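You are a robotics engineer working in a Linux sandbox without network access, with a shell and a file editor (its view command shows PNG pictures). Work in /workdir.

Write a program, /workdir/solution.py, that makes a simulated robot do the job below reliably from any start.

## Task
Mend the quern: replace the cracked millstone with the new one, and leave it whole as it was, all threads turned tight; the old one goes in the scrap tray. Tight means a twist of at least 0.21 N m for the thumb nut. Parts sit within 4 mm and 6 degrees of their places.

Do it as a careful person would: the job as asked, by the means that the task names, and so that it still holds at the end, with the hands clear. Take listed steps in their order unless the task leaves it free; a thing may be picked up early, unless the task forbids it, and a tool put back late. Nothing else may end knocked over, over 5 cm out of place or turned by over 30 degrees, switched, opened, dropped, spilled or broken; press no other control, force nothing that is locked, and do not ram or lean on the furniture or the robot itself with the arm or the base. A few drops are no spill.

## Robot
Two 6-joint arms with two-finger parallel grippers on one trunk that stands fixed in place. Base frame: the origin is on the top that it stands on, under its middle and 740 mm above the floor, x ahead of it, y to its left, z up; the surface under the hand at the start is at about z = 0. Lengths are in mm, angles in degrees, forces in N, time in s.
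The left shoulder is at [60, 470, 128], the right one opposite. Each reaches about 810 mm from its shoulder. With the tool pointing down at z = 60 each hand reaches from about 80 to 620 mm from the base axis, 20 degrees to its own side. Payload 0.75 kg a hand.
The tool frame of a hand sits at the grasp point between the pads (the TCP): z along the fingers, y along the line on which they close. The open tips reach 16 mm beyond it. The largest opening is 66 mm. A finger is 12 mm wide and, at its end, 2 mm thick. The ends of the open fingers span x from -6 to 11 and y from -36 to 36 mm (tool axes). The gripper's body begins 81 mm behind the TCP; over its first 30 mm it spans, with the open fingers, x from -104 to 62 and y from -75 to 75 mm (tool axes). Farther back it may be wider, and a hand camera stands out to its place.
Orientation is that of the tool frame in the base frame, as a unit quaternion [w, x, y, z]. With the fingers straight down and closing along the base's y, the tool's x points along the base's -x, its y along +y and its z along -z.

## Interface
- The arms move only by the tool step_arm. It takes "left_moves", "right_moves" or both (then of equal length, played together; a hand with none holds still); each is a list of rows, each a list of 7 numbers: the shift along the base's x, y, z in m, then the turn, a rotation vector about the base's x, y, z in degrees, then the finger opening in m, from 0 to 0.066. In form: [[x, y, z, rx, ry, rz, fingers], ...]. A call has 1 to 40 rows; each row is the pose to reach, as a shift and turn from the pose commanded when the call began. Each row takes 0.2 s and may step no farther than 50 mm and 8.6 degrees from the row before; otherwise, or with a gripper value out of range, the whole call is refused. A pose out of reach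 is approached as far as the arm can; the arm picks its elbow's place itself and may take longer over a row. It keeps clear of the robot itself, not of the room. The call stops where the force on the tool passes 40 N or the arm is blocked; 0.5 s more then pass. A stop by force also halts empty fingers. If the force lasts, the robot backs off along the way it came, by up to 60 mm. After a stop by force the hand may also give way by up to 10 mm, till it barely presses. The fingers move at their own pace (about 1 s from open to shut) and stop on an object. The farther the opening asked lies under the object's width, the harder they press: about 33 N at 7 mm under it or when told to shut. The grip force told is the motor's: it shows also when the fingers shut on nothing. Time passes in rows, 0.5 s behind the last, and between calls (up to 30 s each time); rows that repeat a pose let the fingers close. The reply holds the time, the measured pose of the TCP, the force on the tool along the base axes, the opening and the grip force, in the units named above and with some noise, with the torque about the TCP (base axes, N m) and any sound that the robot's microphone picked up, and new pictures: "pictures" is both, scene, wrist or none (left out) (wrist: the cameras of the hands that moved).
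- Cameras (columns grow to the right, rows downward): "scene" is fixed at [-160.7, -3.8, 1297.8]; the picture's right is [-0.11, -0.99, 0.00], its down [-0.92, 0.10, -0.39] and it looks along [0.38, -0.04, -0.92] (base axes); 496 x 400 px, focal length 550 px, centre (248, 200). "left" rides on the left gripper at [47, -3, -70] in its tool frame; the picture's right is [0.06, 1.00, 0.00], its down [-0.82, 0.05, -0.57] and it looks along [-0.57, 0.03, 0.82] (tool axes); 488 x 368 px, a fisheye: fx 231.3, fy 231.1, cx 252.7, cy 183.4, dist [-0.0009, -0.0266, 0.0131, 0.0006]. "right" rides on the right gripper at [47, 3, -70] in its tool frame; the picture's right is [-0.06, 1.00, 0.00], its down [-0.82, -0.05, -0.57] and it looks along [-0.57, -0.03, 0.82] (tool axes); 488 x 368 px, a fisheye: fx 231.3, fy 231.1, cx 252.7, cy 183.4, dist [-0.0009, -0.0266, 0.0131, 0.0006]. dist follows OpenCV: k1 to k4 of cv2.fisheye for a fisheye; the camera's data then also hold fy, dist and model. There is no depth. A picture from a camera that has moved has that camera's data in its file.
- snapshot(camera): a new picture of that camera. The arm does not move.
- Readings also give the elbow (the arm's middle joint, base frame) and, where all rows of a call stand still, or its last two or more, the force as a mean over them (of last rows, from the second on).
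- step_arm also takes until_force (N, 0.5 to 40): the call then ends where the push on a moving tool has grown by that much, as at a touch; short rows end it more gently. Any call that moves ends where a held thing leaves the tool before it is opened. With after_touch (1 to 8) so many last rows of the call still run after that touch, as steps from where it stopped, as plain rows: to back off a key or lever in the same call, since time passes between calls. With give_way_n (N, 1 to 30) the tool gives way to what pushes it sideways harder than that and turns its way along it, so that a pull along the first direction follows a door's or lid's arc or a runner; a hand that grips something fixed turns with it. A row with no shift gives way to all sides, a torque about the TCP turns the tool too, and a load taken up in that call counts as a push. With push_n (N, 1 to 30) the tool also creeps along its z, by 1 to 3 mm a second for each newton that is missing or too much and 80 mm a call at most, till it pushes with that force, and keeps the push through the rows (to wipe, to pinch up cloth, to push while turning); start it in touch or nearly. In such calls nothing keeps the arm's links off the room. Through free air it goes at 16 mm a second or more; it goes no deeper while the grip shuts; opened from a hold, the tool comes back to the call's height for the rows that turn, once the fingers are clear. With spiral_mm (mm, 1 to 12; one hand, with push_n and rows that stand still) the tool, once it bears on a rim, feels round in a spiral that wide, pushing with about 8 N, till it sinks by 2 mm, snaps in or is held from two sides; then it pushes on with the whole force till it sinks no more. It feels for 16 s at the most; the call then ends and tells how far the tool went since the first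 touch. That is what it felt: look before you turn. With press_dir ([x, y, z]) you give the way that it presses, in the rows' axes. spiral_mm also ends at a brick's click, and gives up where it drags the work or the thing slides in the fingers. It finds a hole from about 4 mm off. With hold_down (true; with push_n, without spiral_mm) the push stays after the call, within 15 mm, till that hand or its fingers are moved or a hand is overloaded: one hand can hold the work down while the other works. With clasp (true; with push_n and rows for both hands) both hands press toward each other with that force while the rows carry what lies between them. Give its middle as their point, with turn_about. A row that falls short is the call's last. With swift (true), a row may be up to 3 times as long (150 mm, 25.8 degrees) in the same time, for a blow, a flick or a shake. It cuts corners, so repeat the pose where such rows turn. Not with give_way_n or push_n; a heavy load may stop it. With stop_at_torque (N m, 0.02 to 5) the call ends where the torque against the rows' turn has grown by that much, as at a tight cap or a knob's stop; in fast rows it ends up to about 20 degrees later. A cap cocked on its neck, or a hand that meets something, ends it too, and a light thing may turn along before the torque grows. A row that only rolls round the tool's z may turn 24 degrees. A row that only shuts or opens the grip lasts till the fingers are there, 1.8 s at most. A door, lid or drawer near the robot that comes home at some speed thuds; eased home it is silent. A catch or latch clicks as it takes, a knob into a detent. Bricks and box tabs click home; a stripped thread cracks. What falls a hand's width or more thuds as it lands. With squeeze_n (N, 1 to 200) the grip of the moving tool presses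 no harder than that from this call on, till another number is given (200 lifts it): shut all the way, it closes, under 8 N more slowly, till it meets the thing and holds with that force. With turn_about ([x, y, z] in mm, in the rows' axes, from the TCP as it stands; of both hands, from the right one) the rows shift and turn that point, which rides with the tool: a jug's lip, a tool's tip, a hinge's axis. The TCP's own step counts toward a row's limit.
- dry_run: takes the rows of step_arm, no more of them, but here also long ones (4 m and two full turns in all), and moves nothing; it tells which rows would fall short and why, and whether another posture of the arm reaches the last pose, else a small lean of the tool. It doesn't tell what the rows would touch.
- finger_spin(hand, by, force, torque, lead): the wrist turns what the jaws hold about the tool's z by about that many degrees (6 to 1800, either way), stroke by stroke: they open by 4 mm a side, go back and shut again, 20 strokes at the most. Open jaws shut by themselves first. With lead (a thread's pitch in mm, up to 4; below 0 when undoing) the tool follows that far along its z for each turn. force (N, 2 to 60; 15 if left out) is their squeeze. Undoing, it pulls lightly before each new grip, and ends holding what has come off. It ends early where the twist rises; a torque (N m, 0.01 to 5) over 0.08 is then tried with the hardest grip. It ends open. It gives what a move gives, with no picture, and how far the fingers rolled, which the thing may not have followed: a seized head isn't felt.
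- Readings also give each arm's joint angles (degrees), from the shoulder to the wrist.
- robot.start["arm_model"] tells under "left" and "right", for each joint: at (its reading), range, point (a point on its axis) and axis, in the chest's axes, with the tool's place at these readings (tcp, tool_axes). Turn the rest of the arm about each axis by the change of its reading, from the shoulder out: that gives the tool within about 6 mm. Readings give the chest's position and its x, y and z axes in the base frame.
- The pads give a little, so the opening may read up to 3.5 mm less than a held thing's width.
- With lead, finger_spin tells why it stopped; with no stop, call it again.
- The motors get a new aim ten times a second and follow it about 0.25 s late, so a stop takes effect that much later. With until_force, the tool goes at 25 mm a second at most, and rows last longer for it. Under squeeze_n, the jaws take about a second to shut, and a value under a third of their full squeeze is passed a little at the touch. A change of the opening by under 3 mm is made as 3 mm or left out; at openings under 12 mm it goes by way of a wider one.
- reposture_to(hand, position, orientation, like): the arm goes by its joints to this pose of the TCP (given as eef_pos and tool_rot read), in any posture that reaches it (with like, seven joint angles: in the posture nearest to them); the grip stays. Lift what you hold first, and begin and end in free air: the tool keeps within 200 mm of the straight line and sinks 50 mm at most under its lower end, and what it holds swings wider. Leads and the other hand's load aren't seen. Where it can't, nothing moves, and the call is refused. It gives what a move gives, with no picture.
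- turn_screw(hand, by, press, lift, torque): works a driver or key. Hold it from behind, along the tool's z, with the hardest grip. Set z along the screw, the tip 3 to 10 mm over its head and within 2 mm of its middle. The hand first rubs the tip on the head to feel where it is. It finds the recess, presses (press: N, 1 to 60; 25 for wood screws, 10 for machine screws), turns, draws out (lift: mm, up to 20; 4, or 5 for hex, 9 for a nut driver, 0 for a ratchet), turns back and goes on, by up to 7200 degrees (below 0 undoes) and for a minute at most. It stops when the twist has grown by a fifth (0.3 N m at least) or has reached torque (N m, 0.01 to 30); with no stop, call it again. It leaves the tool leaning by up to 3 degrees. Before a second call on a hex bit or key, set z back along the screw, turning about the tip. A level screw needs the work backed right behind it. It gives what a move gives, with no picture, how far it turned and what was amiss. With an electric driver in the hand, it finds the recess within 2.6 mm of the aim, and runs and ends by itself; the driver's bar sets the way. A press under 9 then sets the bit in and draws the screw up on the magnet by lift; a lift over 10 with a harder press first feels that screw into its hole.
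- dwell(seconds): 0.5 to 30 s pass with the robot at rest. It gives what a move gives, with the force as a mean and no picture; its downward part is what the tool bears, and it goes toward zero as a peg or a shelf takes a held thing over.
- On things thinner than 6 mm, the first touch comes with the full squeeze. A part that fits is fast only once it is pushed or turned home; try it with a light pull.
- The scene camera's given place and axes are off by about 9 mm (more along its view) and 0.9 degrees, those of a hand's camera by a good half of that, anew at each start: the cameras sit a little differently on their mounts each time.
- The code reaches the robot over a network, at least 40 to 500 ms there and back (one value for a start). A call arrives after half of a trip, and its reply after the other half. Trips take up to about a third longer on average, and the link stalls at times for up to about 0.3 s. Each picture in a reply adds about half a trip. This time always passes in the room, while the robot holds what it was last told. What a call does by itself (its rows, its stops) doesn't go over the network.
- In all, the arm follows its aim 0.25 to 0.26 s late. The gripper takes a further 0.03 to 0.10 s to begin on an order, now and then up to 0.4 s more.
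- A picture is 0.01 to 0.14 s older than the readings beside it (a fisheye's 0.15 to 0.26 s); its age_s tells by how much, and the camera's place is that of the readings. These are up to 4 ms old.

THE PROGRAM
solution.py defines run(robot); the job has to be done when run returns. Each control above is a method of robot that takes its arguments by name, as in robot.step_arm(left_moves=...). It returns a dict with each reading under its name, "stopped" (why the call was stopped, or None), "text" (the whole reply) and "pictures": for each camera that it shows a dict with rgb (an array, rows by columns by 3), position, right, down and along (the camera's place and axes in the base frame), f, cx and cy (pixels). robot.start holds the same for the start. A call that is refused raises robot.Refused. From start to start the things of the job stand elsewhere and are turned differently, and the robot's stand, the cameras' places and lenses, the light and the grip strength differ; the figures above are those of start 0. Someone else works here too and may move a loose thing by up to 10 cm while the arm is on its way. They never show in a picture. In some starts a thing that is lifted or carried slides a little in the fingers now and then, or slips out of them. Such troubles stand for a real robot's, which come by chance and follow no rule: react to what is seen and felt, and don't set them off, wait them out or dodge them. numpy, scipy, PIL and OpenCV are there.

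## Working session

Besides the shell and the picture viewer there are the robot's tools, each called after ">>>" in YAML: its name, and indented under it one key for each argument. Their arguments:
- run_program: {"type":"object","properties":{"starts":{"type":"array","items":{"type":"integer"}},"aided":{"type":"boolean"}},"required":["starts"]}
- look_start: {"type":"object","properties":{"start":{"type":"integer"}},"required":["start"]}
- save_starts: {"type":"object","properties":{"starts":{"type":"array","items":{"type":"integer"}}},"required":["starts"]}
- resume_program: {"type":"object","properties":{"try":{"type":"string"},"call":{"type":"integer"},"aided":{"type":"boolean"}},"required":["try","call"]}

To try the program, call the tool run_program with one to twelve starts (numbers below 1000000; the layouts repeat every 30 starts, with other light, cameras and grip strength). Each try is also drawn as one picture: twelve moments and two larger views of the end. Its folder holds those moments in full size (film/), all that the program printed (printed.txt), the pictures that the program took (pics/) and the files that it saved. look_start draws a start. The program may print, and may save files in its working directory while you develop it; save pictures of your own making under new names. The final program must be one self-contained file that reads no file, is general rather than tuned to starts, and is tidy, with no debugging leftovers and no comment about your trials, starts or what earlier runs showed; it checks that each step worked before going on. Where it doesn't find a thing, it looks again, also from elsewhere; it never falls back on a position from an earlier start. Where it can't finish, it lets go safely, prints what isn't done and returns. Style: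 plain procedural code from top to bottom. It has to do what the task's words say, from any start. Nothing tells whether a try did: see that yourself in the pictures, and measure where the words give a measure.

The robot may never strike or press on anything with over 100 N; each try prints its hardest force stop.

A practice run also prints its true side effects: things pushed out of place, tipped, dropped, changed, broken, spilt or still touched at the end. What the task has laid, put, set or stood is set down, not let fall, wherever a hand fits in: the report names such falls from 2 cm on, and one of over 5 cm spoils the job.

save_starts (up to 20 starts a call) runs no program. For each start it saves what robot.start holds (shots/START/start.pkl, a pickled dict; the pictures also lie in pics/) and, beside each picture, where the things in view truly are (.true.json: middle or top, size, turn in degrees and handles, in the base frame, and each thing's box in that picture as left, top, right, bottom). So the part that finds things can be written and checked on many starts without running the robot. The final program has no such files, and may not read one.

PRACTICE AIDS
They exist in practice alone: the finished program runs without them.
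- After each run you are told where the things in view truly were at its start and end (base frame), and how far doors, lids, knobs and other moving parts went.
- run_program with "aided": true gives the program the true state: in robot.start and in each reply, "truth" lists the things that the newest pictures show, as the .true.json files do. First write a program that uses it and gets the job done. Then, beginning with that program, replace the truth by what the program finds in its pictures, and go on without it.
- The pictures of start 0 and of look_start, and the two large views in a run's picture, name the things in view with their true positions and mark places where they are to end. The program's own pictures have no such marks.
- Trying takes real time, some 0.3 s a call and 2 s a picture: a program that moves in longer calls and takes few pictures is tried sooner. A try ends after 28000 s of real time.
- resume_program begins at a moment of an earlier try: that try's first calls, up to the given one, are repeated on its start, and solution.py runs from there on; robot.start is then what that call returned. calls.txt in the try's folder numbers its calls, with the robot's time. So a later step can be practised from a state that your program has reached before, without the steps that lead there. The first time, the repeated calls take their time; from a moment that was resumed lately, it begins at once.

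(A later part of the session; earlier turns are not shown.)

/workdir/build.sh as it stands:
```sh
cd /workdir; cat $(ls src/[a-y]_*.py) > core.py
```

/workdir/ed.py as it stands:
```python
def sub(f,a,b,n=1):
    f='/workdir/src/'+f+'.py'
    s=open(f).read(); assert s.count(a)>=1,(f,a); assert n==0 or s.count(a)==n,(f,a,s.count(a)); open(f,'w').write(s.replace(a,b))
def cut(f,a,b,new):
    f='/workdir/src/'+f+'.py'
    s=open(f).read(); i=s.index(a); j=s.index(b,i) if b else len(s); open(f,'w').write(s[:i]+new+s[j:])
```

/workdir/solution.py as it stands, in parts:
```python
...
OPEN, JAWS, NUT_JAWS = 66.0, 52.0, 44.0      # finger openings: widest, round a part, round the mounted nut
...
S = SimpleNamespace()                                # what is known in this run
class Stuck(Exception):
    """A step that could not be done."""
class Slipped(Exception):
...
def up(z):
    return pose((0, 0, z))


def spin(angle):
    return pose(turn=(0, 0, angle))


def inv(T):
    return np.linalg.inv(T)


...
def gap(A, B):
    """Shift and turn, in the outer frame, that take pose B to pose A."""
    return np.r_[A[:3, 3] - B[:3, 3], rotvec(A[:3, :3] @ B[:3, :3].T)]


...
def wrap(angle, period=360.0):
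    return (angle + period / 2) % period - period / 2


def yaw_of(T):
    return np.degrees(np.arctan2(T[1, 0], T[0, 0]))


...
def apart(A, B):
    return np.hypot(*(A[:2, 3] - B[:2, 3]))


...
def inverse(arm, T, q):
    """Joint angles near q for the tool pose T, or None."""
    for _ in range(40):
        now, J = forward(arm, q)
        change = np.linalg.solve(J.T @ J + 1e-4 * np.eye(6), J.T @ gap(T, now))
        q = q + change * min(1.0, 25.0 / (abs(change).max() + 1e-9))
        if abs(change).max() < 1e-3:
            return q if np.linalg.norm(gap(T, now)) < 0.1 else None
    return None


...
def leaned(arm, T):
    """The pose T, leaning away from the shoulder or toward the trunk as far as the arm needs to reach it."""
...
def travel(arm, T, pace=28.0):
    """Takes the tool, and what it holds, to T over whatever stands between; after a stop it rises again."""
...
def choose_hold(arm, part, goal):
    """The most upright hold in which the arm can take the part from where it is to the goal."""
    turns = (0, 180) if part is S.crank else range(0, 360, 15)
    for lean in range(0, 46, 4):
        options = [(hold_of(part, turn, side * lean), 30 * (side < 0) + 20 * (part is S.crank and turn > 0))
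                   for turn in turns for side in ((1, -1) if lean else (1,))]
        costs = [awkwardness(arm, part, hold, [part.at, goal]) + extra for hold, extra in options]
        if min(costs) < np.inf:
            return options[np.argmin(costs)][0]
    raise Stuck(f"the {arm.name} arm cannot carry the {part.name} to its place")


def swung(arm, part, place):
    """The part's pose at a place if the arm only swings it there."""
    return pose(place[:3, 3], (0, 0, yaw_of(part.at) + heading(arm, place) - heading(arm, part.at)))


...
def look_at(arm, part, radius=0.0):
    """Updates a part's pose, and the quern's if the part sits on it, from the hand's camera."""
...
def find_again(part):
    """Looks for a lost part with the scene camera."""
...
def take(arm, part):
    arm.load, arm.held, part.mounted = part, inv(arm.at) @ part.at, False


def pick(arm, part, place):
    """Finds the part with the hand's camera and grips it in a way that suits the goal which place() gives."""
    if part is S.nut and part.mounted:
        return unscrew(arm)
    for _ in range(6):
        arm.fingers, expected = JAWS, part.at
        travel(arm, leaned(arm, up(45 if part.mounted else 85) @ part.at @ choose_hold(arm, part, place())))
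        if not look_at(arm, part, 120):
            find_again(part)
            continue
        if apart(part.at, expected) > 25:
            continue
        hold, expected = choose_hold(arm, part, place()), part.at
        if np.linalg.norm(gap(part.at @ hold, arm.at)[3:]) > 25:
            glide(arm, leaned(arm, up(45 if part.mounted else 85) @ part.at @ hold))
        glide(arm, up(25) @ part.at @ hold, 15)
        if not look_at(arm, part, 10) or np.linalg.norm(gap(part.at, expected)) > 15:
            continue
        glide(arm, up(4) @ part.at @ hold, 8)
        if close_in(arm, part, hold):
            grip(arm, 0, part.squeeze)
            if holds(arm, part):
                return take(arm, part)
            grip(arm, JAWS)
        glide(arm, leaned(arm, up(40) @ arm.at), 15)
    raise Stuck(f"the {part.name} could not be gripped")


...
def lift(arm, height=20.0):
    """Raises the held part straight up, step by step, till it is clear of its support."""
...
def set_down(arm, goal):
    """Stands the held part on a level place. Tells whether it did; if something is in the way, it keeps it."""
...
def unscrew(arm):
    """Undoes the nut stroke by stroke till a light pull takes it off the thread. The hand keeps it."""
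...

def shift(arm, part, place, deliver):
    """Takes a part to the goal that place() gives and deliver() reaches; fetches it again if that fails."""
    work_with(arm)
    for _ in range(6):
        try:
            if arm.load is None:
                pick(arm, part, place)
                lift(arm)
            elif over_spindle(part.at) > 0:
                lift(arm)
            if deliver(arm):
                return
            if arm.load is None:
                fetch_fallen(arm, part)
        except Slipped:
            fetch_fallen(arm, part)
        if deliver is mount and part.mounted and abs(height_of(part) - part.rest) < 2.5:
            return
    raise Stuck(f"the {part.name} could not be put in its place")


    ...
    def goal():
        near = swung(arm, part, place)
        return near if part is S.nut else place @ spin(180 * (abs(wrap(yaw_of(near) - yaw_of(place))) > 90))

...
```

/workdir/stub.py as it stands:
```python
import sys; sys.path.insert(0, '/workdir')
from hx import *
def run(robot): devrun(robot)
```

```bash
cd /workdir; export OMP_NUM_THREADS=1; cat > e6.py <<'E'
from ed import *
sub('g_hands','''    """The most upright hold in which the arm can take the part from where it is to the goal."""''',
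'''    """The most upright hold in which the arm can take the part from where it is to the goal, or None."""''')
sub('g_hands','''    raise Stuck(f"the {arm.name} arm cannot carry the {part.name} to its place")
''','''    return None
''')
cut('g_hands','def pick(arm, part, place):','''        if np.linalg.norm(gap(part.at @ hold, arm.at)[3:]) > 25:''','''def pick(arm, part, place):
    """Finds the part with the hand's camera and grips it in a way that suits the goal which place() gives.

    Tells whether there is such a way."""
    if part is S.nut and part.mounted:
        return unscrew(arm)
    for _ in range(6):
        arm.fingers, expected = JAWS, part.at
        hold = choose_hold(arm, part, place())
        hold = choose_hold(arm, part, part.at) if hold is None else hold
        if hold is None:
            raise Stuck(f"the {part.name} is out of reach")
        travel(arm, leaned(arm, up(45 if part.mounted else 85) @ part.at @ hold))
        if not look_at(arm, part, 120):
            find_again(part)
            continue
        if apart(part.at, expected) > 25:
            continue
        hold, expected = choose_hold(arm, part, place()), part.at
        if hold is None:
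            return False
''')
sub('g_hands','''    arm.load, arm.held, part.mounted = part, inv(arm.at) @ part.at, False
''','''    arm.load, arm.held, part.mounted = part, inv(arm.at) @ part.at, False
    return True
''')
sub('h_job','''def shift(arm, part, place, deliver):''','''def turn_round(arm, part, goal):
    """Stands a loose part on its place again, turned so that the arm only has to swing it to the goal."""
    angle = wrap(yaw_of(goal) - yaw_of(swung(arm, part, goal)))
    if part.mounted or abs(angle) < 10:
        raise Stuck(f"the {arm.name} arm cannot carry the {part.name} to its place")
    turned = part.at @ spin(angle)
    shift(arm, part, lambda: turned, lambda arm: set_down(arm, turned))


def shift(arm, part, place, deliver):''')
sub('h_job','''                pick(arm, part, place)
                lift(arm)
''','''                if not pick(arm, part, place):
                    turn_round(arm, part, place())
                    continue
                lift(arm)
''')
E
python3 e6.py; sh build.sh; cp stub.py solution.py
```

```text
(no output)
```

>>> run_program:
  starts: [35,49,36,37,42,43]
  aided: true

```text
start 35: the program crashed; ended at 575 s after 344 calls; force stops 1, the hardest at 40 N; side effects: mm stone is still touched; picture: runs/031_start35/film.png
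truly, at the start (base frame, mm): quern base middle [355.0, -53.0, 75.0], turned -75.0 degrees; millstone middle [177.0, 177.0, 40.0], turned 9.0 degrees; quern crank middle [354.0, -46.0, 140.0], turned -75.0 degrees; thumb nut middle [353.0, -44.0, 130.0], turned -75.0 degrees; cracked millstone middle [353.0, -44.0, 94.0], turned -75.0 degrees; scrap top [268.0, -263.0, 15.0], turned -88.0 degrees; quern board middle [330.0, -67.0, 6.0], turned -88.0 degrees; scrap tray middle [268.0, -263.0, 22.0], turned -88.0 degrees; quern leaflet middle [666.0, 65.0, 133.0], turned -91.0 degrees
truly, at the end (base frame, mm): quern base middle [354.0, -54.0, 75.0], turned -74.0 degrees; millstone middle [397.0, -90.0, 106.0], turned -91.0 degrees; quern crank middle [422.0, -233.0, 36.0], turned -120.0 degrees; thumb nut middle [231.0, -151.0, 18.0], turned -132.0 degrees; cracked millstone middle [268.0, -264.0, 44.0], turned 122.0 degrees; scrap top [268.0, -263.0, 15.0], turned -88.0 degrees; quern board middle [330.0, -67.0, 6.0], turned -88.0 degrees; scrap tray middle [268.0, -263.0, 22.0], turned -88.0 degrees; quern leaflet middle [666.0, 65.0, 133.0], turned -91.0 degrees
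CHECKPOINT 0 78
CHECKPOINT 1 188
CHECKPOINT 2 227
CHECKPOINT 3 276
calls 344 real 838 cpu 40
Traceback (most recent call last):
  File "solution.py", line 3, in run
    def run(robot): devrun(robot)
                    ~~~~~~^^^^^^^
  File "/workdir/hx.py", line 88, in devrun
    action(); tr(*ALL); save(str(k + 1))
    ~~~~~~^^
  File "/workdir/core.py", line 1450, in fit_new_stone
    shift(nearest_arm(S.new), S.new, lambda: seat_of(S.new), mount)
    ~~~~~^^^^^^^^^^^^^^^^^^^^^^^^^^^^^^^^^^^^^^^^^^^^^^^^^^^^^^^^^^
  File "/workdir/core.py", line 1386, in shift
    if deliver(arm):
       ~~~~~~~^^^^^
  File "/workdir/core.py", line 1231, in mount
    survey_seat(arm)
    ~~~~~~~~~~~^^^^^
  File "/workdir/core.py", line 1181, in survey_seat
    travel(arm, leaned(arm, pose(aside) @ T))
    ~~~~~~^^^^^^^^^^^^^^^^^^^^^^^^^^^^^^^^^^^
  File "/workdir/core.py", line 379, in travel
    raise Stuck(f"the {arm.name} arm's way is blocked")
core.Stuck: the left arm's way is blocked

start 49: the program ran to its end; ended at 788 s after 520 calls; force stops 0; side effects: none; picture: runs/031_start49/film.png
truly, at the start (base frame, mm): quern base middle [340.0, -37.0, 75.0], turned -71.0 degrees; millstone middle [290.0, 180.0, 40.0], turned -75.0 degrees; quern crank middle [338.0, -30.0, 140.0], turned -71.0 degrees; thumb nut middle [337.0, -28.0, 130.0], turned -71.0 degrees; cracked millstone middle [337.0, -28.0, 94.0], turned -71.0 degrees; scrap top [265.0, -263.0, 15.0], turned -84.0 degrees; scrap tray middle [265.0, -263.0, 22.0], turned -84.0 degrees; quern board middle [314.0, -63.0, 6.0], turned -84.0 degrees; quern leaflet middle [630.0, 67.0, 133.0], turned -94.0 degrees
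truly, at the end (base frame, mm): quern base middle [338.0, -38.0, 75.0], turned -70.0 degrees; millstone middle [335.0, -29.0, 94.0], turned -70.0 degrees; quern crank middle [336.0, -31.0, 139.0], turned -70.0 degrees; thumb nut middle [334.0, -29.0, 130.0], turned 177.0 degrees; cracked millstone middle [265.0, -267.0, 44.0], turned -84.0 degrees; scrap top [265.0, -263.0, 15.0], turned -84.0 degrees; scrap tray middle [265.0, -263.0, 22.0], turned -84.0 degrees
CHECKPOINT 0 77
CHECKPOINT 1 179
CHECKPOINT 2 216
CHECKPOINT 3 269
CHECKPOINT 4 329
CHECKPOINT 5 382
CHECKPOINT 6 515
mended
calls 520 real 1176 cpu 41

start 36: the program ran to its end; ended at 842 s after 524 calls; force stops 0; side effects: none; picture: runs/031_start36/film.png
truly, at the start (base frame, mm): quern base middle [243.0, 43.0, 75.0], turned -102.0 degrees; millstone middle [187.0, 289.0, 40.0], turned -146.0 degrees; quern crank middle [245.0, 50.0, 140.0], turned -102.0 degrees; thumb nut middle [245.0, 52.0, 130.0], turned -102.0 degrees; cracked millstone middle [245.0, 52.0, 94.0], turned -102.0 degrees; scrap top [226.0, -149.0, 15.0], turned -83.0 degrees; quern board middle [272.0, 51.0, 6.0], turned -83.0 degrees; scrap tray middle [226.0, -149.0, 22.0], turned -83.0 degrees; quern leaflet middle [615.0, -10.0, 133.0], turned -90.0 degrees
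truly, at the end (base frame, mm): quern base middle [242.0, 44.0, 75.0], turned -102.0 degrees; millstone middle [244.0, 54.0, 94.0], turned -103.0 degrees; quern crank middle [244.0, 52.0, 139.0], turned -103.0 degrees; thumb nut middle [244.0, 54.0, 130.0], turned 144.0 degrees; cracked millstone middle [225.0, -150.0, 44.0], turned -98.0 degrees; scrap top [226.0, -149.0, 15.0], turned -83.0 degrees; scrap tray middle [226.0, -149.0, 22.0], turned -83.0 degrees
CHECKPOINT 0 73
CHECKPOINT 1 182
CHECKPOINT 2 221
CHECKPOINT 3 274
CHECKPOINT 4 328
CHECKPOINT 5 385
CHECKPOINT 6 519
mended
calls 524 real 1177 cpu 33

start 37: the program ran to its end; ended at 1016 s after 553 calls; force stops 0; side effects: none; picture: runs/031_start37/film.png
truly, at the start (base frame, mm): quern base middle [312.0, 50.0, 75.0], turned -93.0 degrees; millstone middle [158.0, 163.0, 40.0], turned -91.0 degrees; quern crank middle [313.0, 57.0, 140.0], turned -93.0 degrees; thumb nut middle [313.0, 59.0, 130.0], turned -93.0 degrees; cracked millstone middle [313.0, 59.0, 94.0], turned -93.0 degrees; scrap top [205.0, -114.0, 15.0], turned -96.0 degrees; scrap tray middle [205.0, -114.0, 22.0], turned -96.0 degrees; quern board middle [293.0, 71.0, 6.0], turned -96.0 degrees; quern leaflet middle [625.0, -18.0, 133.0], turned -79.0 degrees
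truly, at the end (base frame, mm): quern base middle [310.0, 54.0, 75.0], turned -91.0 degrees; millstone middle [310.0, 63.0, 94.0], turned -90.0 degrees; quern crank middle [310.0, 62.0, 139.0], turned -90.0 degrees; thumb nut middle [311.0, 63.0, 130.0], turned 151.0 degrees; cracked millstone middle [204.0, -114.0, 44.0], turned 114.0 degrees; scrap top [204.0, -113.0, 15.0], turned -96.0 degrees; scrap tray middle [204.0, -113.0, 22.0], turned -96.0 degrees
CHECKPOINT 0 75
CHECKPOINT 1 189
CHECKPOINT 2 227
The cracked millstone slipped out of the fingers; looking for it.
CHECKPOINT 3 301
CHECKPOINT 4 360
CHECKPOINT 5 409
CHECKPOINT 6 548
mended
calls 553 real 1365 cpu 42

start 42: the program crashed; ended at 542 s after 292 calls; force stops 5, the hardest at 40 N; side effects: mm stone is still touched; picture: runs/031_start42/film.png
truly, at the start (base frame, mm): quern base middle [289.0, -25.0, 75.0], turned -72.0 degrees; millstone middle [228.0, 187.0, 40.0], turned -53.0 degrees; quern crank middle [287.0, -18.0, 140.0], turned -72.0 degrees; thumb nut middle [286.0, -16.0, 130.0], turned -72.0 degrees; cracked millstone middle [286.0, -16.0, 94.0], turned -72.0 degrees; scrap top [267.0, -230.0, 15.0], turned -88.0 degrees; scrap tray middle [267.0, -230.0, 22.0], turned -88.0 degrees; quern board middle [330.0, -34.0, 6.0], turned -88.0 degrees; quern leaflet middle [636.0, -16.0, 133.0], turned -93.0 degrees
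truly, at the end (base frame, mm): quern base middle [269.0, 10.0, 75.0], turned -73.0 degrees; millstone middle [286.0, 16.0, 181.0], turned -35.0 degrees; quern crank middle [427.0, -121.0, 36.0], turned 75.0 degrees; thumb nut middle [438.0, -244.0, 18.0], turned 172.0 degrees; cracked millstone middle [267.0, -230.0, 44.0], turned -87.0 degrees; scrap top [267.0, -229.0, 15.0], turned -88.0 degrees; quern board middle [330.0, -34.0, 6.0], turned -88.0 degrees; scrap tray middle [267.0, -229.0, 22.0], turned -88.0 degrees; quern leaflet middle [636.0, -16.0, 133.0], turned -93.0 degrees
CHECKPOINT 0 72
CHECKPOINT 1 165
CHECKPOINT 2 203
CHECKPOINT 3 251
calls 291 real 786 cpu 34
Traceback (most recent call last):
  File "solution.py", line 3, in run
    def run(robot): devrun(robot)
                    ~~~~~~^^^^^^^
  File "/workdir/hx.py", line 88, in devrun
    action(); tr(*ALL); save(str(k + 1))
    ~~~~~~^^
  File "/workdir/core.py", line 1450, in fit_new_stone
    shift(nearest_arm(S.new), S.new, lambda: seat_of(S.new), mount)
    ~~~~~^^^^^^^^^^^^^^^^^^^^^^^^^^^^^^^^^^^^^^^^^^^^^^^^^^^^^^^^^^
  File "/workdir/core.py", line 1386, in shift
    if deliver(arm):
       ~~~~~~~^^^^^
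  File "/workdir/core.py", line 1232, in mount
    if not slip_on(arm):
           ~~~~~~~^^^^^
  File "/workdir/core.py", line 1214, in slip_on
    hover(arm, part.catch + 6, 0.6)
    ~~~~~^^^^^^^^^^^^^^^^^^^^^^^^^^
  File "/workdir/core.py", line 1193, in hover
    settle(arm, up(height) @ seat_of(part) @ inv(arm.held), across, 2.0, 6)
    ~~~~~~^^^^^^^^^^^^^^^^^^^^^^^^^^^^^^^^^^^^^^^^^^^^^^^^^^^^^^^^^^^^^^^^^
  File "/workdir/core.py", line 306, in settle
    send(arm, [arm.q + change * k / count for k in range(1, count + 1)])
    ~~~~^^^^^^^^^^^^^^^^^^^^^^^^^^^^^^^^^^^^^^^^^^^^^^^^^^^^^^^^^^^^^^^^
  File "/workdir/core.py", line 246, in send
    reply = call("step_arm", **{arm.name + "_moves": rows}, pictures="none", **options)
  File "/workdir/core.py", line 220, in call
    reply = getattr(S.robot, control)(**arguments)
  File "/workdir/hx.py", line 16, in f
    r = getattr(s.r, name)(**kw); s.n += 1; s.note(r)
Refused: row 5 steps farther than a row can; nothing moved

start 43: the program ran to its end; ended at 971 s after 503 calls; force stops 0; side effects: none; picture: runs/031_start43/film.png
truly, at the start (base frame, mm): quern base middle [253.0, 71.0, 75.0], turned -83.0 degrees; millstone middle [185.0, 324.0, 40.0], turned 13.0 degrees; quern crank middle [252.0, 79.0, 140.0], turned -83.0 degrees; thumb nut middle [252.0, 81.0, 130.0], turned -83.0 degrees; cracked millstone middle [252.0, 81.0, 94.0], turned -83.0 degrees; scrap top [222.0, -131.0, 15.0], turned -91.0 degrees; quern board middle [297.0, 61.0, 6.0], turned -91.0 degrees; quern leaflet middle [600.0, 62.0, 133.0], turned -93.0 degrees
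truly, at the end (base frame, mm): quern base middle [250.0, 73.0, 75.0], turned -84.0 degrees; millstone middle [249.0, 84.0, 94.0], turned -84.0 degrees; quern crank middle [249.0, 81.0, 139.0], turned -85.0 degrees; thumb nut middle [249.0, 83.0, 130.0], turned 173.0 degrees; cracked millstone middle [222.0, -131.0, 44.0], turned 74.0 degrees; scrap top [222.0, -130.0, 15.0], turned -91.0 degrees; scrap tray middle [222.0, -130.0, 22.0], turned -91.0 degrees
CHECKPOINT 0 71
CHECKPOINT 1 168
CHECKPOINT 2 203
CHECKPOINT 3 255
CHECKPOINT 4 310
CHECKPOINT 5 360
CHECKPOINT 6 498
mended
calls 503 real 1377 cpu 30
```

```bash
cd /workdir && wc -l src/* && cat src/a_head.py src/b_pose.py src/c_motion.py
```

```text
   60 src/a_head.py
  156 src/b_pose.py
  187 src/c_motion.py
  259 src/d_vision.py
  105 src/e_calib.py
  160 src/f_parts.py
  395 src/g_hands.py
  169 src/h_job.py
 1491 total
"""Mend the quern: nut and crank off, cracked stone to the tray, new stone on, crank and nut back.

Each arm first calibrates itself on pictures of the quern. Parts are found by fitting their
outlines to the pictures. Lengths are in mm, angles in degrees, poses are 4 x 4 matrices.
"""
from contextlib import suppress
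from types import SimpleNamespace

import cv2
import numpy as np
from scipy.optimize import least_squares

HANDS = ("left", "right")
OPEN, JAWS, NUT_JAWS = 66.0, 52.0, 44.0      # finger openings: widest, round a part, round the mounted nut
STROKE = 160.0                 # the wrist rolls this far to either side
SEATED, TIGHT = 0.15, 0.36     # N m: the twist that ends a stroke, and the one that the nut is given
TIP = 16.0                     # the fingers reach this far beyond the TCP
BOARD_Z = 11.0
SLIDE = 28                     # pixels that an outline is slid in a search
DOWN = np.diag([-1.0, 1.0, -1.0, 1.0])

# Solids in a part's own frame, whose origin is the middle of its underside:
# ("box", x0, x1, y0, y1, z0, z1), ("rod", x, y, radius, z0, z1) and ("tube" or "lip", inner, outer, z0, z1).
# A "spot" (given like a rod) is a round hole in a face, a "slot" (given like a box) a square one.
BASE = [("box", -78, 78, -78, 78, 0, 26.1), ("tube", 59, 63.3, 26.1, 47), ("lip", 56.1, 64.9, 45, 53.7),
        ("rod", 0, 0, 45.9, 26.1, 54), ("rod", 0, 0, 5, 54, 125.5)]
STONE = [("rod", 0, 0, 45, 0, 23), ("rod", 0, 0, 13, 23, 48.8), ("box", -8, 8, -8, 8, 48.8, 56.8),
         ("spot", 17.3, 10, 3.5, 23.2, 23.2), ("spot", -17.3, 10, 3.5, 23.2, 23.2), ("spot", 0, -20, 3.5, 23.2, 23.2)]
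CRANK = [("box", -14.8, 14.8, -14.8, 14.8, 0, 9.1), ("slot", -8.2, 8.2, -8.2, 8.2, 9.1, 9.1),
         ("box", -63, 84.6, -7.8, 7.8, 0, 8), ("rod", -63.3, 0, 18.5, 0, 14.3), ("rod", 75.3, 0, 9.7, 24, 44.1)]
NUT = [("rod", 0, 0, 14.9, 2.5, 12.4), ("spot", 0, 0, 5.2, 12.6, 12.6)]
TRAY = [("box", -67.5, 67.5, -67.5, 67.5, 0, 22)]
STONE_SEAT, CRANK_SEAT, NUT_SEAT, SPINDLE_TOP = 54.0, 103.2, 112.2, 127.0     # heights over the base's underside

# A finger, as x, y (outward from its pad) and z in the tool frame: its end and the corners of its hull.
FINGER_END = [(8, 0, 16), (-2, 0, 16)]
FINGER_HULL = [(9, 0, 16), (-2.5, 0, 16), (9, 2, 16), (-16, 0, -70), (22, 0, -70), (22, 45, -55), (22, 34, -36)]
CAMERA_HULL = [(x, y, -55) for x in (35, 70) for y in (-20, 20)]

INWARD = 77.0                  # the first joint turns this far before the arm meets the trunk
SLACK = np.array([0.25, 1.6, 0.3, 0.1, 0.1, 0.4])    # friction band of each joint
LEAD = 4.2                     # a command that leads the shoulder by more lifts no harder
BURDEN = 415.0                 # the longest lever at which the shoulder lifts a stone with ease
SAG = np.array([0.0, 0.1, -0.45, 0.0, 0.0, 0.0])     # bend of each joint at 300 mm of lever

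# Calibration views: lean, roll, swing round the quern and distance.
VIEWPOINTS = [(0, 0, 0, 170), (0, 80, 0, 0), (0, 160, 0, 0), (32, 150, 0, 0), (30, 50, 35, 0), (38, 0, 0, 170),
              (30, -50, -35, 0), (0, -150, 0, 0), (0, -70, 0, 0), (10, 0, 0, 0)]

S = SimpleNamespace()                                # what is known in this run


class Stuck(Exception):
    """A step that could not be done."""


class Slipped(Exception):
    """The held part has left the fingers."""


# ---------------------------------------------------------------- poses and kinematics

def pose(shift=(0, 0, 0), turn=(0, 0, 0)):
    T = np.eye(4)
    T[:3, :3] = cv2.Rodrigues(np.radians(np.array(turn, float)))[0]
    T[:3, 3] = shift
    return T


def step(v):
    return pose(v[:3], v[3:])


def up(z):
    return pose((0, 0, z))


def spin(angle):
    return pose(turn=(0, 0, angle))


def inv(T):
    return np.linalg.inv(T)


def put(T, points):
    return np.asarray(points, float) @ T[:3, :3].T + T[:3, 3]


def rotvec(R):
    v = np.array([R[2, 1] - R[1, 2], R[0, 2] - R[2, 0], R[1, 0] - R[0, 1]]) / 2
    sine, cosine = np.linalg.norm(v), (R[0, 0] + R[1, 1] + R[2, 2] - 1) / 2
    if cosine < -0.9:
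        return np.degrees(cv2.Rodrigues(R[:3, :3].copy())[0].ravel())
    return np.degrees(v * (np.arctan2(sine, cosine) / sine if sine > 1e-9 else 1.0))


def gap(A, B):
    """Shift and turn, in the outer frame, that take pose B to pose A."""
    return np.r_[A[:3, 3] - B[:3, 3], rotvec(A[:3, :3] @ B[:3, :3].T)]


def moved(T, v):
    M = pose(turn=v[3:]) @ T
    M[:3, 3] = T[:3, 3] + v[:3]
    return M


def wrap(angle, period=360.0):
    return (angle + period / 2) % period - period / 2


def yaw_of(T):
    return np.degrees(np.arctan2(T[1, 0], T[0, 0]))


def tilt_of(T):
    return np.degrees(np.arccos(np.clip(T[2, 2], -1, 1)))


def apart(A, B):
    return np.hypot(*(A[:2, 3] - B[:2, 3]))


def forward(arm, q):
    """Tool pose and Jacobian (per degree) at the joint angles q."""
    T, axes, points = np.eye(4), [], []
    for axis, point, angle in zip(arm.axes, arm.points, q - arm.zero):
        axes.append(T[:3, :3] @ axis)
        points.append(put(T, point))
        joint = pose(turn=axis * angle)
        joint[:3, 3] = point - joint[:3, :3] @ point
        T = T @ joint
    T = T @ arm.tool
    return T, np.c_[np.radians(np.cross(axes, T[:3, 3] - np.array(points))), axes].T


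def inverse(arm, T, q):
    """Joint angles near q for the tool pose T, or None."""
    for _ in range(40):
        now, J = forward(arm, q)
        change = np.linalg.solve(J.T @ J + 1e-4 * np.eye(6), J.T @ gap(T, now))
        q = q + change * min(1.0, 25.0 / (abs(change).max() + 1e-9))
        if abs(change).max() < 1e-3:
            return q if np.linalg.norm(gap(T, now)) < 0.1 else None
    return None


def bend(arm, q):
    return SAG * forward(arm, q)[1][2] / np.radians(300.0)


def lever(arm, q):
    """How far from the shoulder the weight of the loaded arm acts."""
    return abs(np.degrees(forward(arm, q)[1][2] @ [0, 1, -0.36, 0, -0.27, 0]))


def true_pose(arm, q):
    return forward(arm, q + arm.offsets + bend(arm, q))[0]


def joints_for(arm, T):
    """Joint readings at which the tool truly is at T, or None if that is out of comfortable reach."""
    side = np.sign(arm.points[0][1])
    q = np.array([-side * heading(arm, T), 10.0, 90.0, 0.0, 70.0, 0.0])
    q = inverse(arm, T, q)
    if q is None:
        return None
    q = wrap(q - arm.offsets - bend(arm, q))
    margin = np.array([3, 5, 13, 3, 3, 3])
    return q if ((q > arm.limits[:, 0] + margin) & (q < arm.limits[:, 1] - margin)).all() else None


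def heading(arm, T):
    d = T[:2, 3] - arm.points[0][:2]
    return np.degrees(np.arctan2(d[1], d[0]))


def stretch(arm, T):
    return apart(T, pose(arm.points[0]))


def aim(arm, point, lean=0.0, roll=0.0):
    """Tool pose at a point: fingers down, leaning away from the shoulder, camera on the shoulder's side."""
    at = pose(point)
    return at @ spin(heading(arm, at)) @ pose(turn=(0, -lean, 0)) @ spin(roll) @ DOWN


def make_arm(hand, start):
    model, used = start["arm_model"][hand], [0, 1, 3, 4, 5, 6]
    chest = np.array(start["chest position"])
    tool = pose(np.array(model["tcp"]) + chest, rotvec(np.array(model["tool_axes"]).T))
    axes = np.array(model["axis"])[used]
    arm = SimpleNamespace(name=hand, tool=tool, axes=axes / np.linalg.norm(axes, axis=1, keepdims=True),
                          points=np.array(model["point"])[used] + chest, zero=np.array(model["at"])[used],
                          limits=np.array(model["range"])[used], offsets=np.zeros(6), slack=SLACK / 2,
                          fingers=OPEN, load=None, held=None)
    arm.limits[0, 1] = INWARD
    read_arm(arm, start)
    arm.command = arm.q
    arm.mount = inv(arm.read) @ camera_pose(start["pictures"][hand])
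    return arm


def read_arm(arm, reply):
    w, *v = np.array(reply[arm.name + "_tool_rot"], float)
    size = np.linalg.norm(v)
    arm.read = pose(reply[arm.name + "_eef_pos"], np.array(v) / size * 2 * np.degrees(np.arctan2(size, w)))
    rough = np.delete(reply[arm.name + "_joint angles"], 2)
    fine = inverse(arm, arm.read, rough)
    arm.q = rough if fine is None else fine
    arm.at = true_pose(arm, arm.q)
    arm.width = reply[arm.name + "_grip_width"]
    arm.force, arm.twist = reply[arm.name + "_wrist_force"], reply[arm.name + "_torque"][2]


# ---------------------------------------------------------------- motion

def call(control, **arguments):
    reply = getattr(S.robot, control)(**arguments)
    for arm in S.arms.values():
        read_arm(arm, reply)
        if arm.load is not None:
            arm.load.at = arm.at @ arm.held
    return reply


def lead(arm):
    """How far the command leads the joints, friction aside."""
    return arm.command - arm.q - arm.slack


def send(arm, goals, start=None, offset=None, **options):
    """Plays joint goals, one a row, and takes up each joint's friction ahead of its move.

    The command leads the goals by offset; if none is given, by as much as it leads the joints now."""
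    last = arm.q if start is None else start
    origin, rows = forward(arm, arm.command)[0], []
    offset = lead(arm) + arm.q - last if offset is None else offset
    offset[1] = max(offset[1], -LEAD)
    for q in goals:
        arm.slack = np.clip(arm.slack + 8 * (q - last), 0, SLACK)
        arm.command, last = q + offset + arm.slack, q
        change = gap(forward(arm, arm.command)[0], origin)
        rows.append([*map(float, change / [1000, 1000, 1000, 1, 1, 1]), arm.fingers / 1000])
    reply = call("step_arm", **{arm.name + "_moves": rows}, pictures="none", **options)
    if "out of reach" in reply["text"] or "push_n" in options:
        arm.command = arm.q + offset + arm.slack
    arm.slack = np.clip(arm.slack + last - arm.q, 0, SLACK)
    if reply["stopped"]:
        arm.command, arm.slack = arm.q - [0, 0.4, 0.2, 0, 0, 0], SLACK * [0.5, 1, 1, 0.5, 0.5, 0.5]
    return reply


def path(arm, start, end, pace):
    """Joint goals that take the tool along a straight line, easing in at the end.

    An outstretched arm goes slowly, the more so with a heavy load."""
    a, b = true_pose(arm, start)[:3, 3], true_pose(arm, end)[:3, 3]
    count, goals = int(np.linalg.norm(b - a) / pace) + 1, [start]
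    for f in np.r_[np.arange(1, count), count - 0.3, count] / count:
        q = start + f * (end - start)
        straight = inverse(arm, pose(a + f * (b - a) - true_pose(arm, q)[:3, 3]) @ forward(arm, q)[0], q)
        q = q if straight is None or abs(straight - q).max() > 25 else straight
        change = forward(arm, q)[1] * (q - goals[-1])
        rate = max(0.25, (q[2] - 25) / 50) * (1 if arm.load is not None and arm.load.heavy else 4)
        pieces = max(np.linalg.norm(change[:3].sum(1)) / 32, np.linalg.norm(change[3:].sum(1)) / 6,
                     *abs(q - goals[-1]) / np.minimum(6, [6, rate, 2 * rate, 6, 6, 6]))
        goals += list(np.linspace(goals[-1], q, int(pieces) + 2)[1:])
    return goals[1:]


def glide(arm, T, pace=25.0, **options):
    """Moves the tool straight to T. Returns the last reply."""
    end, start = joints_for(arm, T), arm.q
    if end is None:
        raise Stuck(f"the {arm.name} arm does not reach {np.round(T[:3, 3])}")
    goals = path(arm, start, end, pace)
    for k in range(0, len(goals), 20):
        reply = send(arm, goals[k:k + 20], start, **options)
        start = goals[k:k + 20][-1]
        if reply["stopped"]:
            break
    if arm.load is not None:
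        check_load(arm)
    return reply


def settle(arm, T, across=0.6, along=1.0, tries=8):
    """Creeps to T, sparing the sticky shoulder and elbow where it can. Tells whether it got there."""
    weight, free = 1 / np.array([across, across, along, 0.7, 0.7, 0.7]), lead(arm)
    for left in range(tries, -1, -1):
        error = gap(T, arm.at) * weight
        if max(np.hypot(*error[:2]), abs(error[2]), np.hypot(*error[3:5]), abs(error[5])) < 1:
            return True
        if arm.force[2] > 9:
            send(arm, [arm.q] * 2, offset=free)
            break
        if left:
            J, options = forward(arm, arm.q)[1] * weight[:, None], []
            for moving in ([1, 1, 1, 1, 1, 1], [1, 0, 1, 1, 1, 1], [1, 1, 0, 1, 1, 1], [1, 0, 0, 1, 1, 1]):
                change = np.linalg.lstsq(J * moving, error, rcond=None)[0]
                options.append((np.sum((error - J @ change) ** 2) + 0.3 * (moving[1] + moving[2]), change))
            change = 0.85 * min(options, key=lambda option: option[0])[1]
            count = 2 + int(np.linalg.norm(gap(T, arm.at)) / 5)
            send(arm, [arm.q + change * k / count for k in range(1, count + 1)])
    return False


def roll(arm, angle, pace=20.0, **options):
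    """Turns the wrist alone; a positive angle is counter-clockwise from above."""
    turn = angle * np.sign(forward(arm, arm.q)[1][5, 5]) * np.eye(6)[5]
    calls = int(abs(angle) / 170) + 1
    for _ in range(calls):
        count = int(abs(angle) / calls / pace) + 1
        reply = send(arm, [arm.q + turn * k / count / calls for k in range(1, count + 1)], **options)
        if reply["stopped"]:
            break
    return reply


def rolled(arm):
    """How far the wrist stands from its middle, counter-clockwise from above."""
    return arm.q[5] * np.sign(forward(arm, arm.q)[1][5, 5])


def grip(arm, opening, squeeze=200):
    """Opens or shuts the fingers where the hand stands. Returns their width."""
    arm.fingers = opening
    send(arm, [arm.q] * 2, squeeze_n=squeeze)
    return arm.width


def photo(arm=None):
    """A new view from a hand's camera, or from the scene camera."""
    call("dwell", seconds=0.5)
    camera = arm.name if arm else "scene"
    return make_view(S.robot.snapshot(camera=camera)["pictures"][camera], arm)


def leaned(arm, T):
    """The pose T, leaning away from the shoulder or toward the trunk as far as the arm needs to reach it."""
    outward, aside = spin(heading(arm, T))[:3, :2].T * [[-np.sign(arm.points[0][1])], [-1]]
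    for lean in range(0, 40, 3):
        for axis in (aside, outward, (aside + outward) / np.sqrt(2)):
            if joints_for(arm, up(5) @ moved(T, np.r_[0, 0, 0, lean * axis])) is not None:
                return moved(T, np.r_[0, 0, 0, lean * axis])
    return T


def draw_in(arm):
    """Swings a stone in by the wrist, at its height, where it is too far out for the shoulder to lift."""
    goals = [arm.q]
    while lever(arm, goals[-1]) > BURDEN and len(goals) < 25:
        rise = forward(arm, goals[-1])[1][2]
        goals.append(goals[-1] + [0, 0, -2 * rise[4] / rise[2], 0, 2, 0])
    if len(goals) > 1:
        send(arm, goals[1:])
        check_load(arm)


def travel(arm, T, pace=28.0):
    """Takes the tool, and what it holds, to T over whatever stands between; after a stop it rises again."""
    for _ in range(6):
        line = np.linspace(arm.at[:2, 3], T[:2, 3], 30)
        if np.linalg.norm(line[0] - line[-1]) > 12:
            near = np.linalg.norm(line - S.base.at[:2, 3], axis=1).min() < 170
            top = BOARD_Z + (65 if not near else CRANK_SEAT + 49 if S.crank.mounted else SPINDLE_TOP)
            height = top + 14 + (TIP if arm.load is None else arm.load.hang + 8 * arm.load.heavy)
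            if arm.at[2, 3] < height - 6:
                glide(arm, leaned(arm, up(height + 2 - arm.at[2, 3]) @ arm.at), pace)
                continue
            if arm.load is not None and arm.load.heavy and stretch(arm, T) < stretch(arm, arm.at) - 30:
                draw_in(arm)
            if T[2, 3] < height - 3 and glide(arm, leaned(arm, up(height - T[2, 3]) @ T), pace)["stopped"]:
                continue
        if not glide(arm, T, pace if T[2, 3] > arm.at[2, 3] - 20 else 15)["stopped"]:
            return
    raise Stuck(f"the {arm.name} arm's way is blocked")


def rest_pose(arm):
    return aim(arm, (290, 440 * np.sign(arm.points[0][1]), 250))


def withdraw(arm):
    """Takes a hand up and out to its side, clear of the work and of the scene camera's view."""
    if apart(arm.at, rest_pose(arm)) > 40:
        if arm.at[2, 3] < 200:
            glide(arm, leaned(arm, up(205 - arm.at[2, 3]) @ arm.at))
        glide(arm, rest_pose(arm), 32)


def align_command(arm):
    """Sets the arm's commanded pose anew, so that the program knows it exactly."""
    T = forward(arm, arm.command)[0]
    turn = np.radians(rotvec(T[:3, :3]))
    half = np.linalg.norm(turn) / 2
    with suppress(S.robot.Refused):
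        call("reposture_to", hand=arm.name, position=T[:3, 3].tolist(),
             orientation=[float(np.cos(half)), *(np.sin(half) / 2 / half * turn).tolist()])
```

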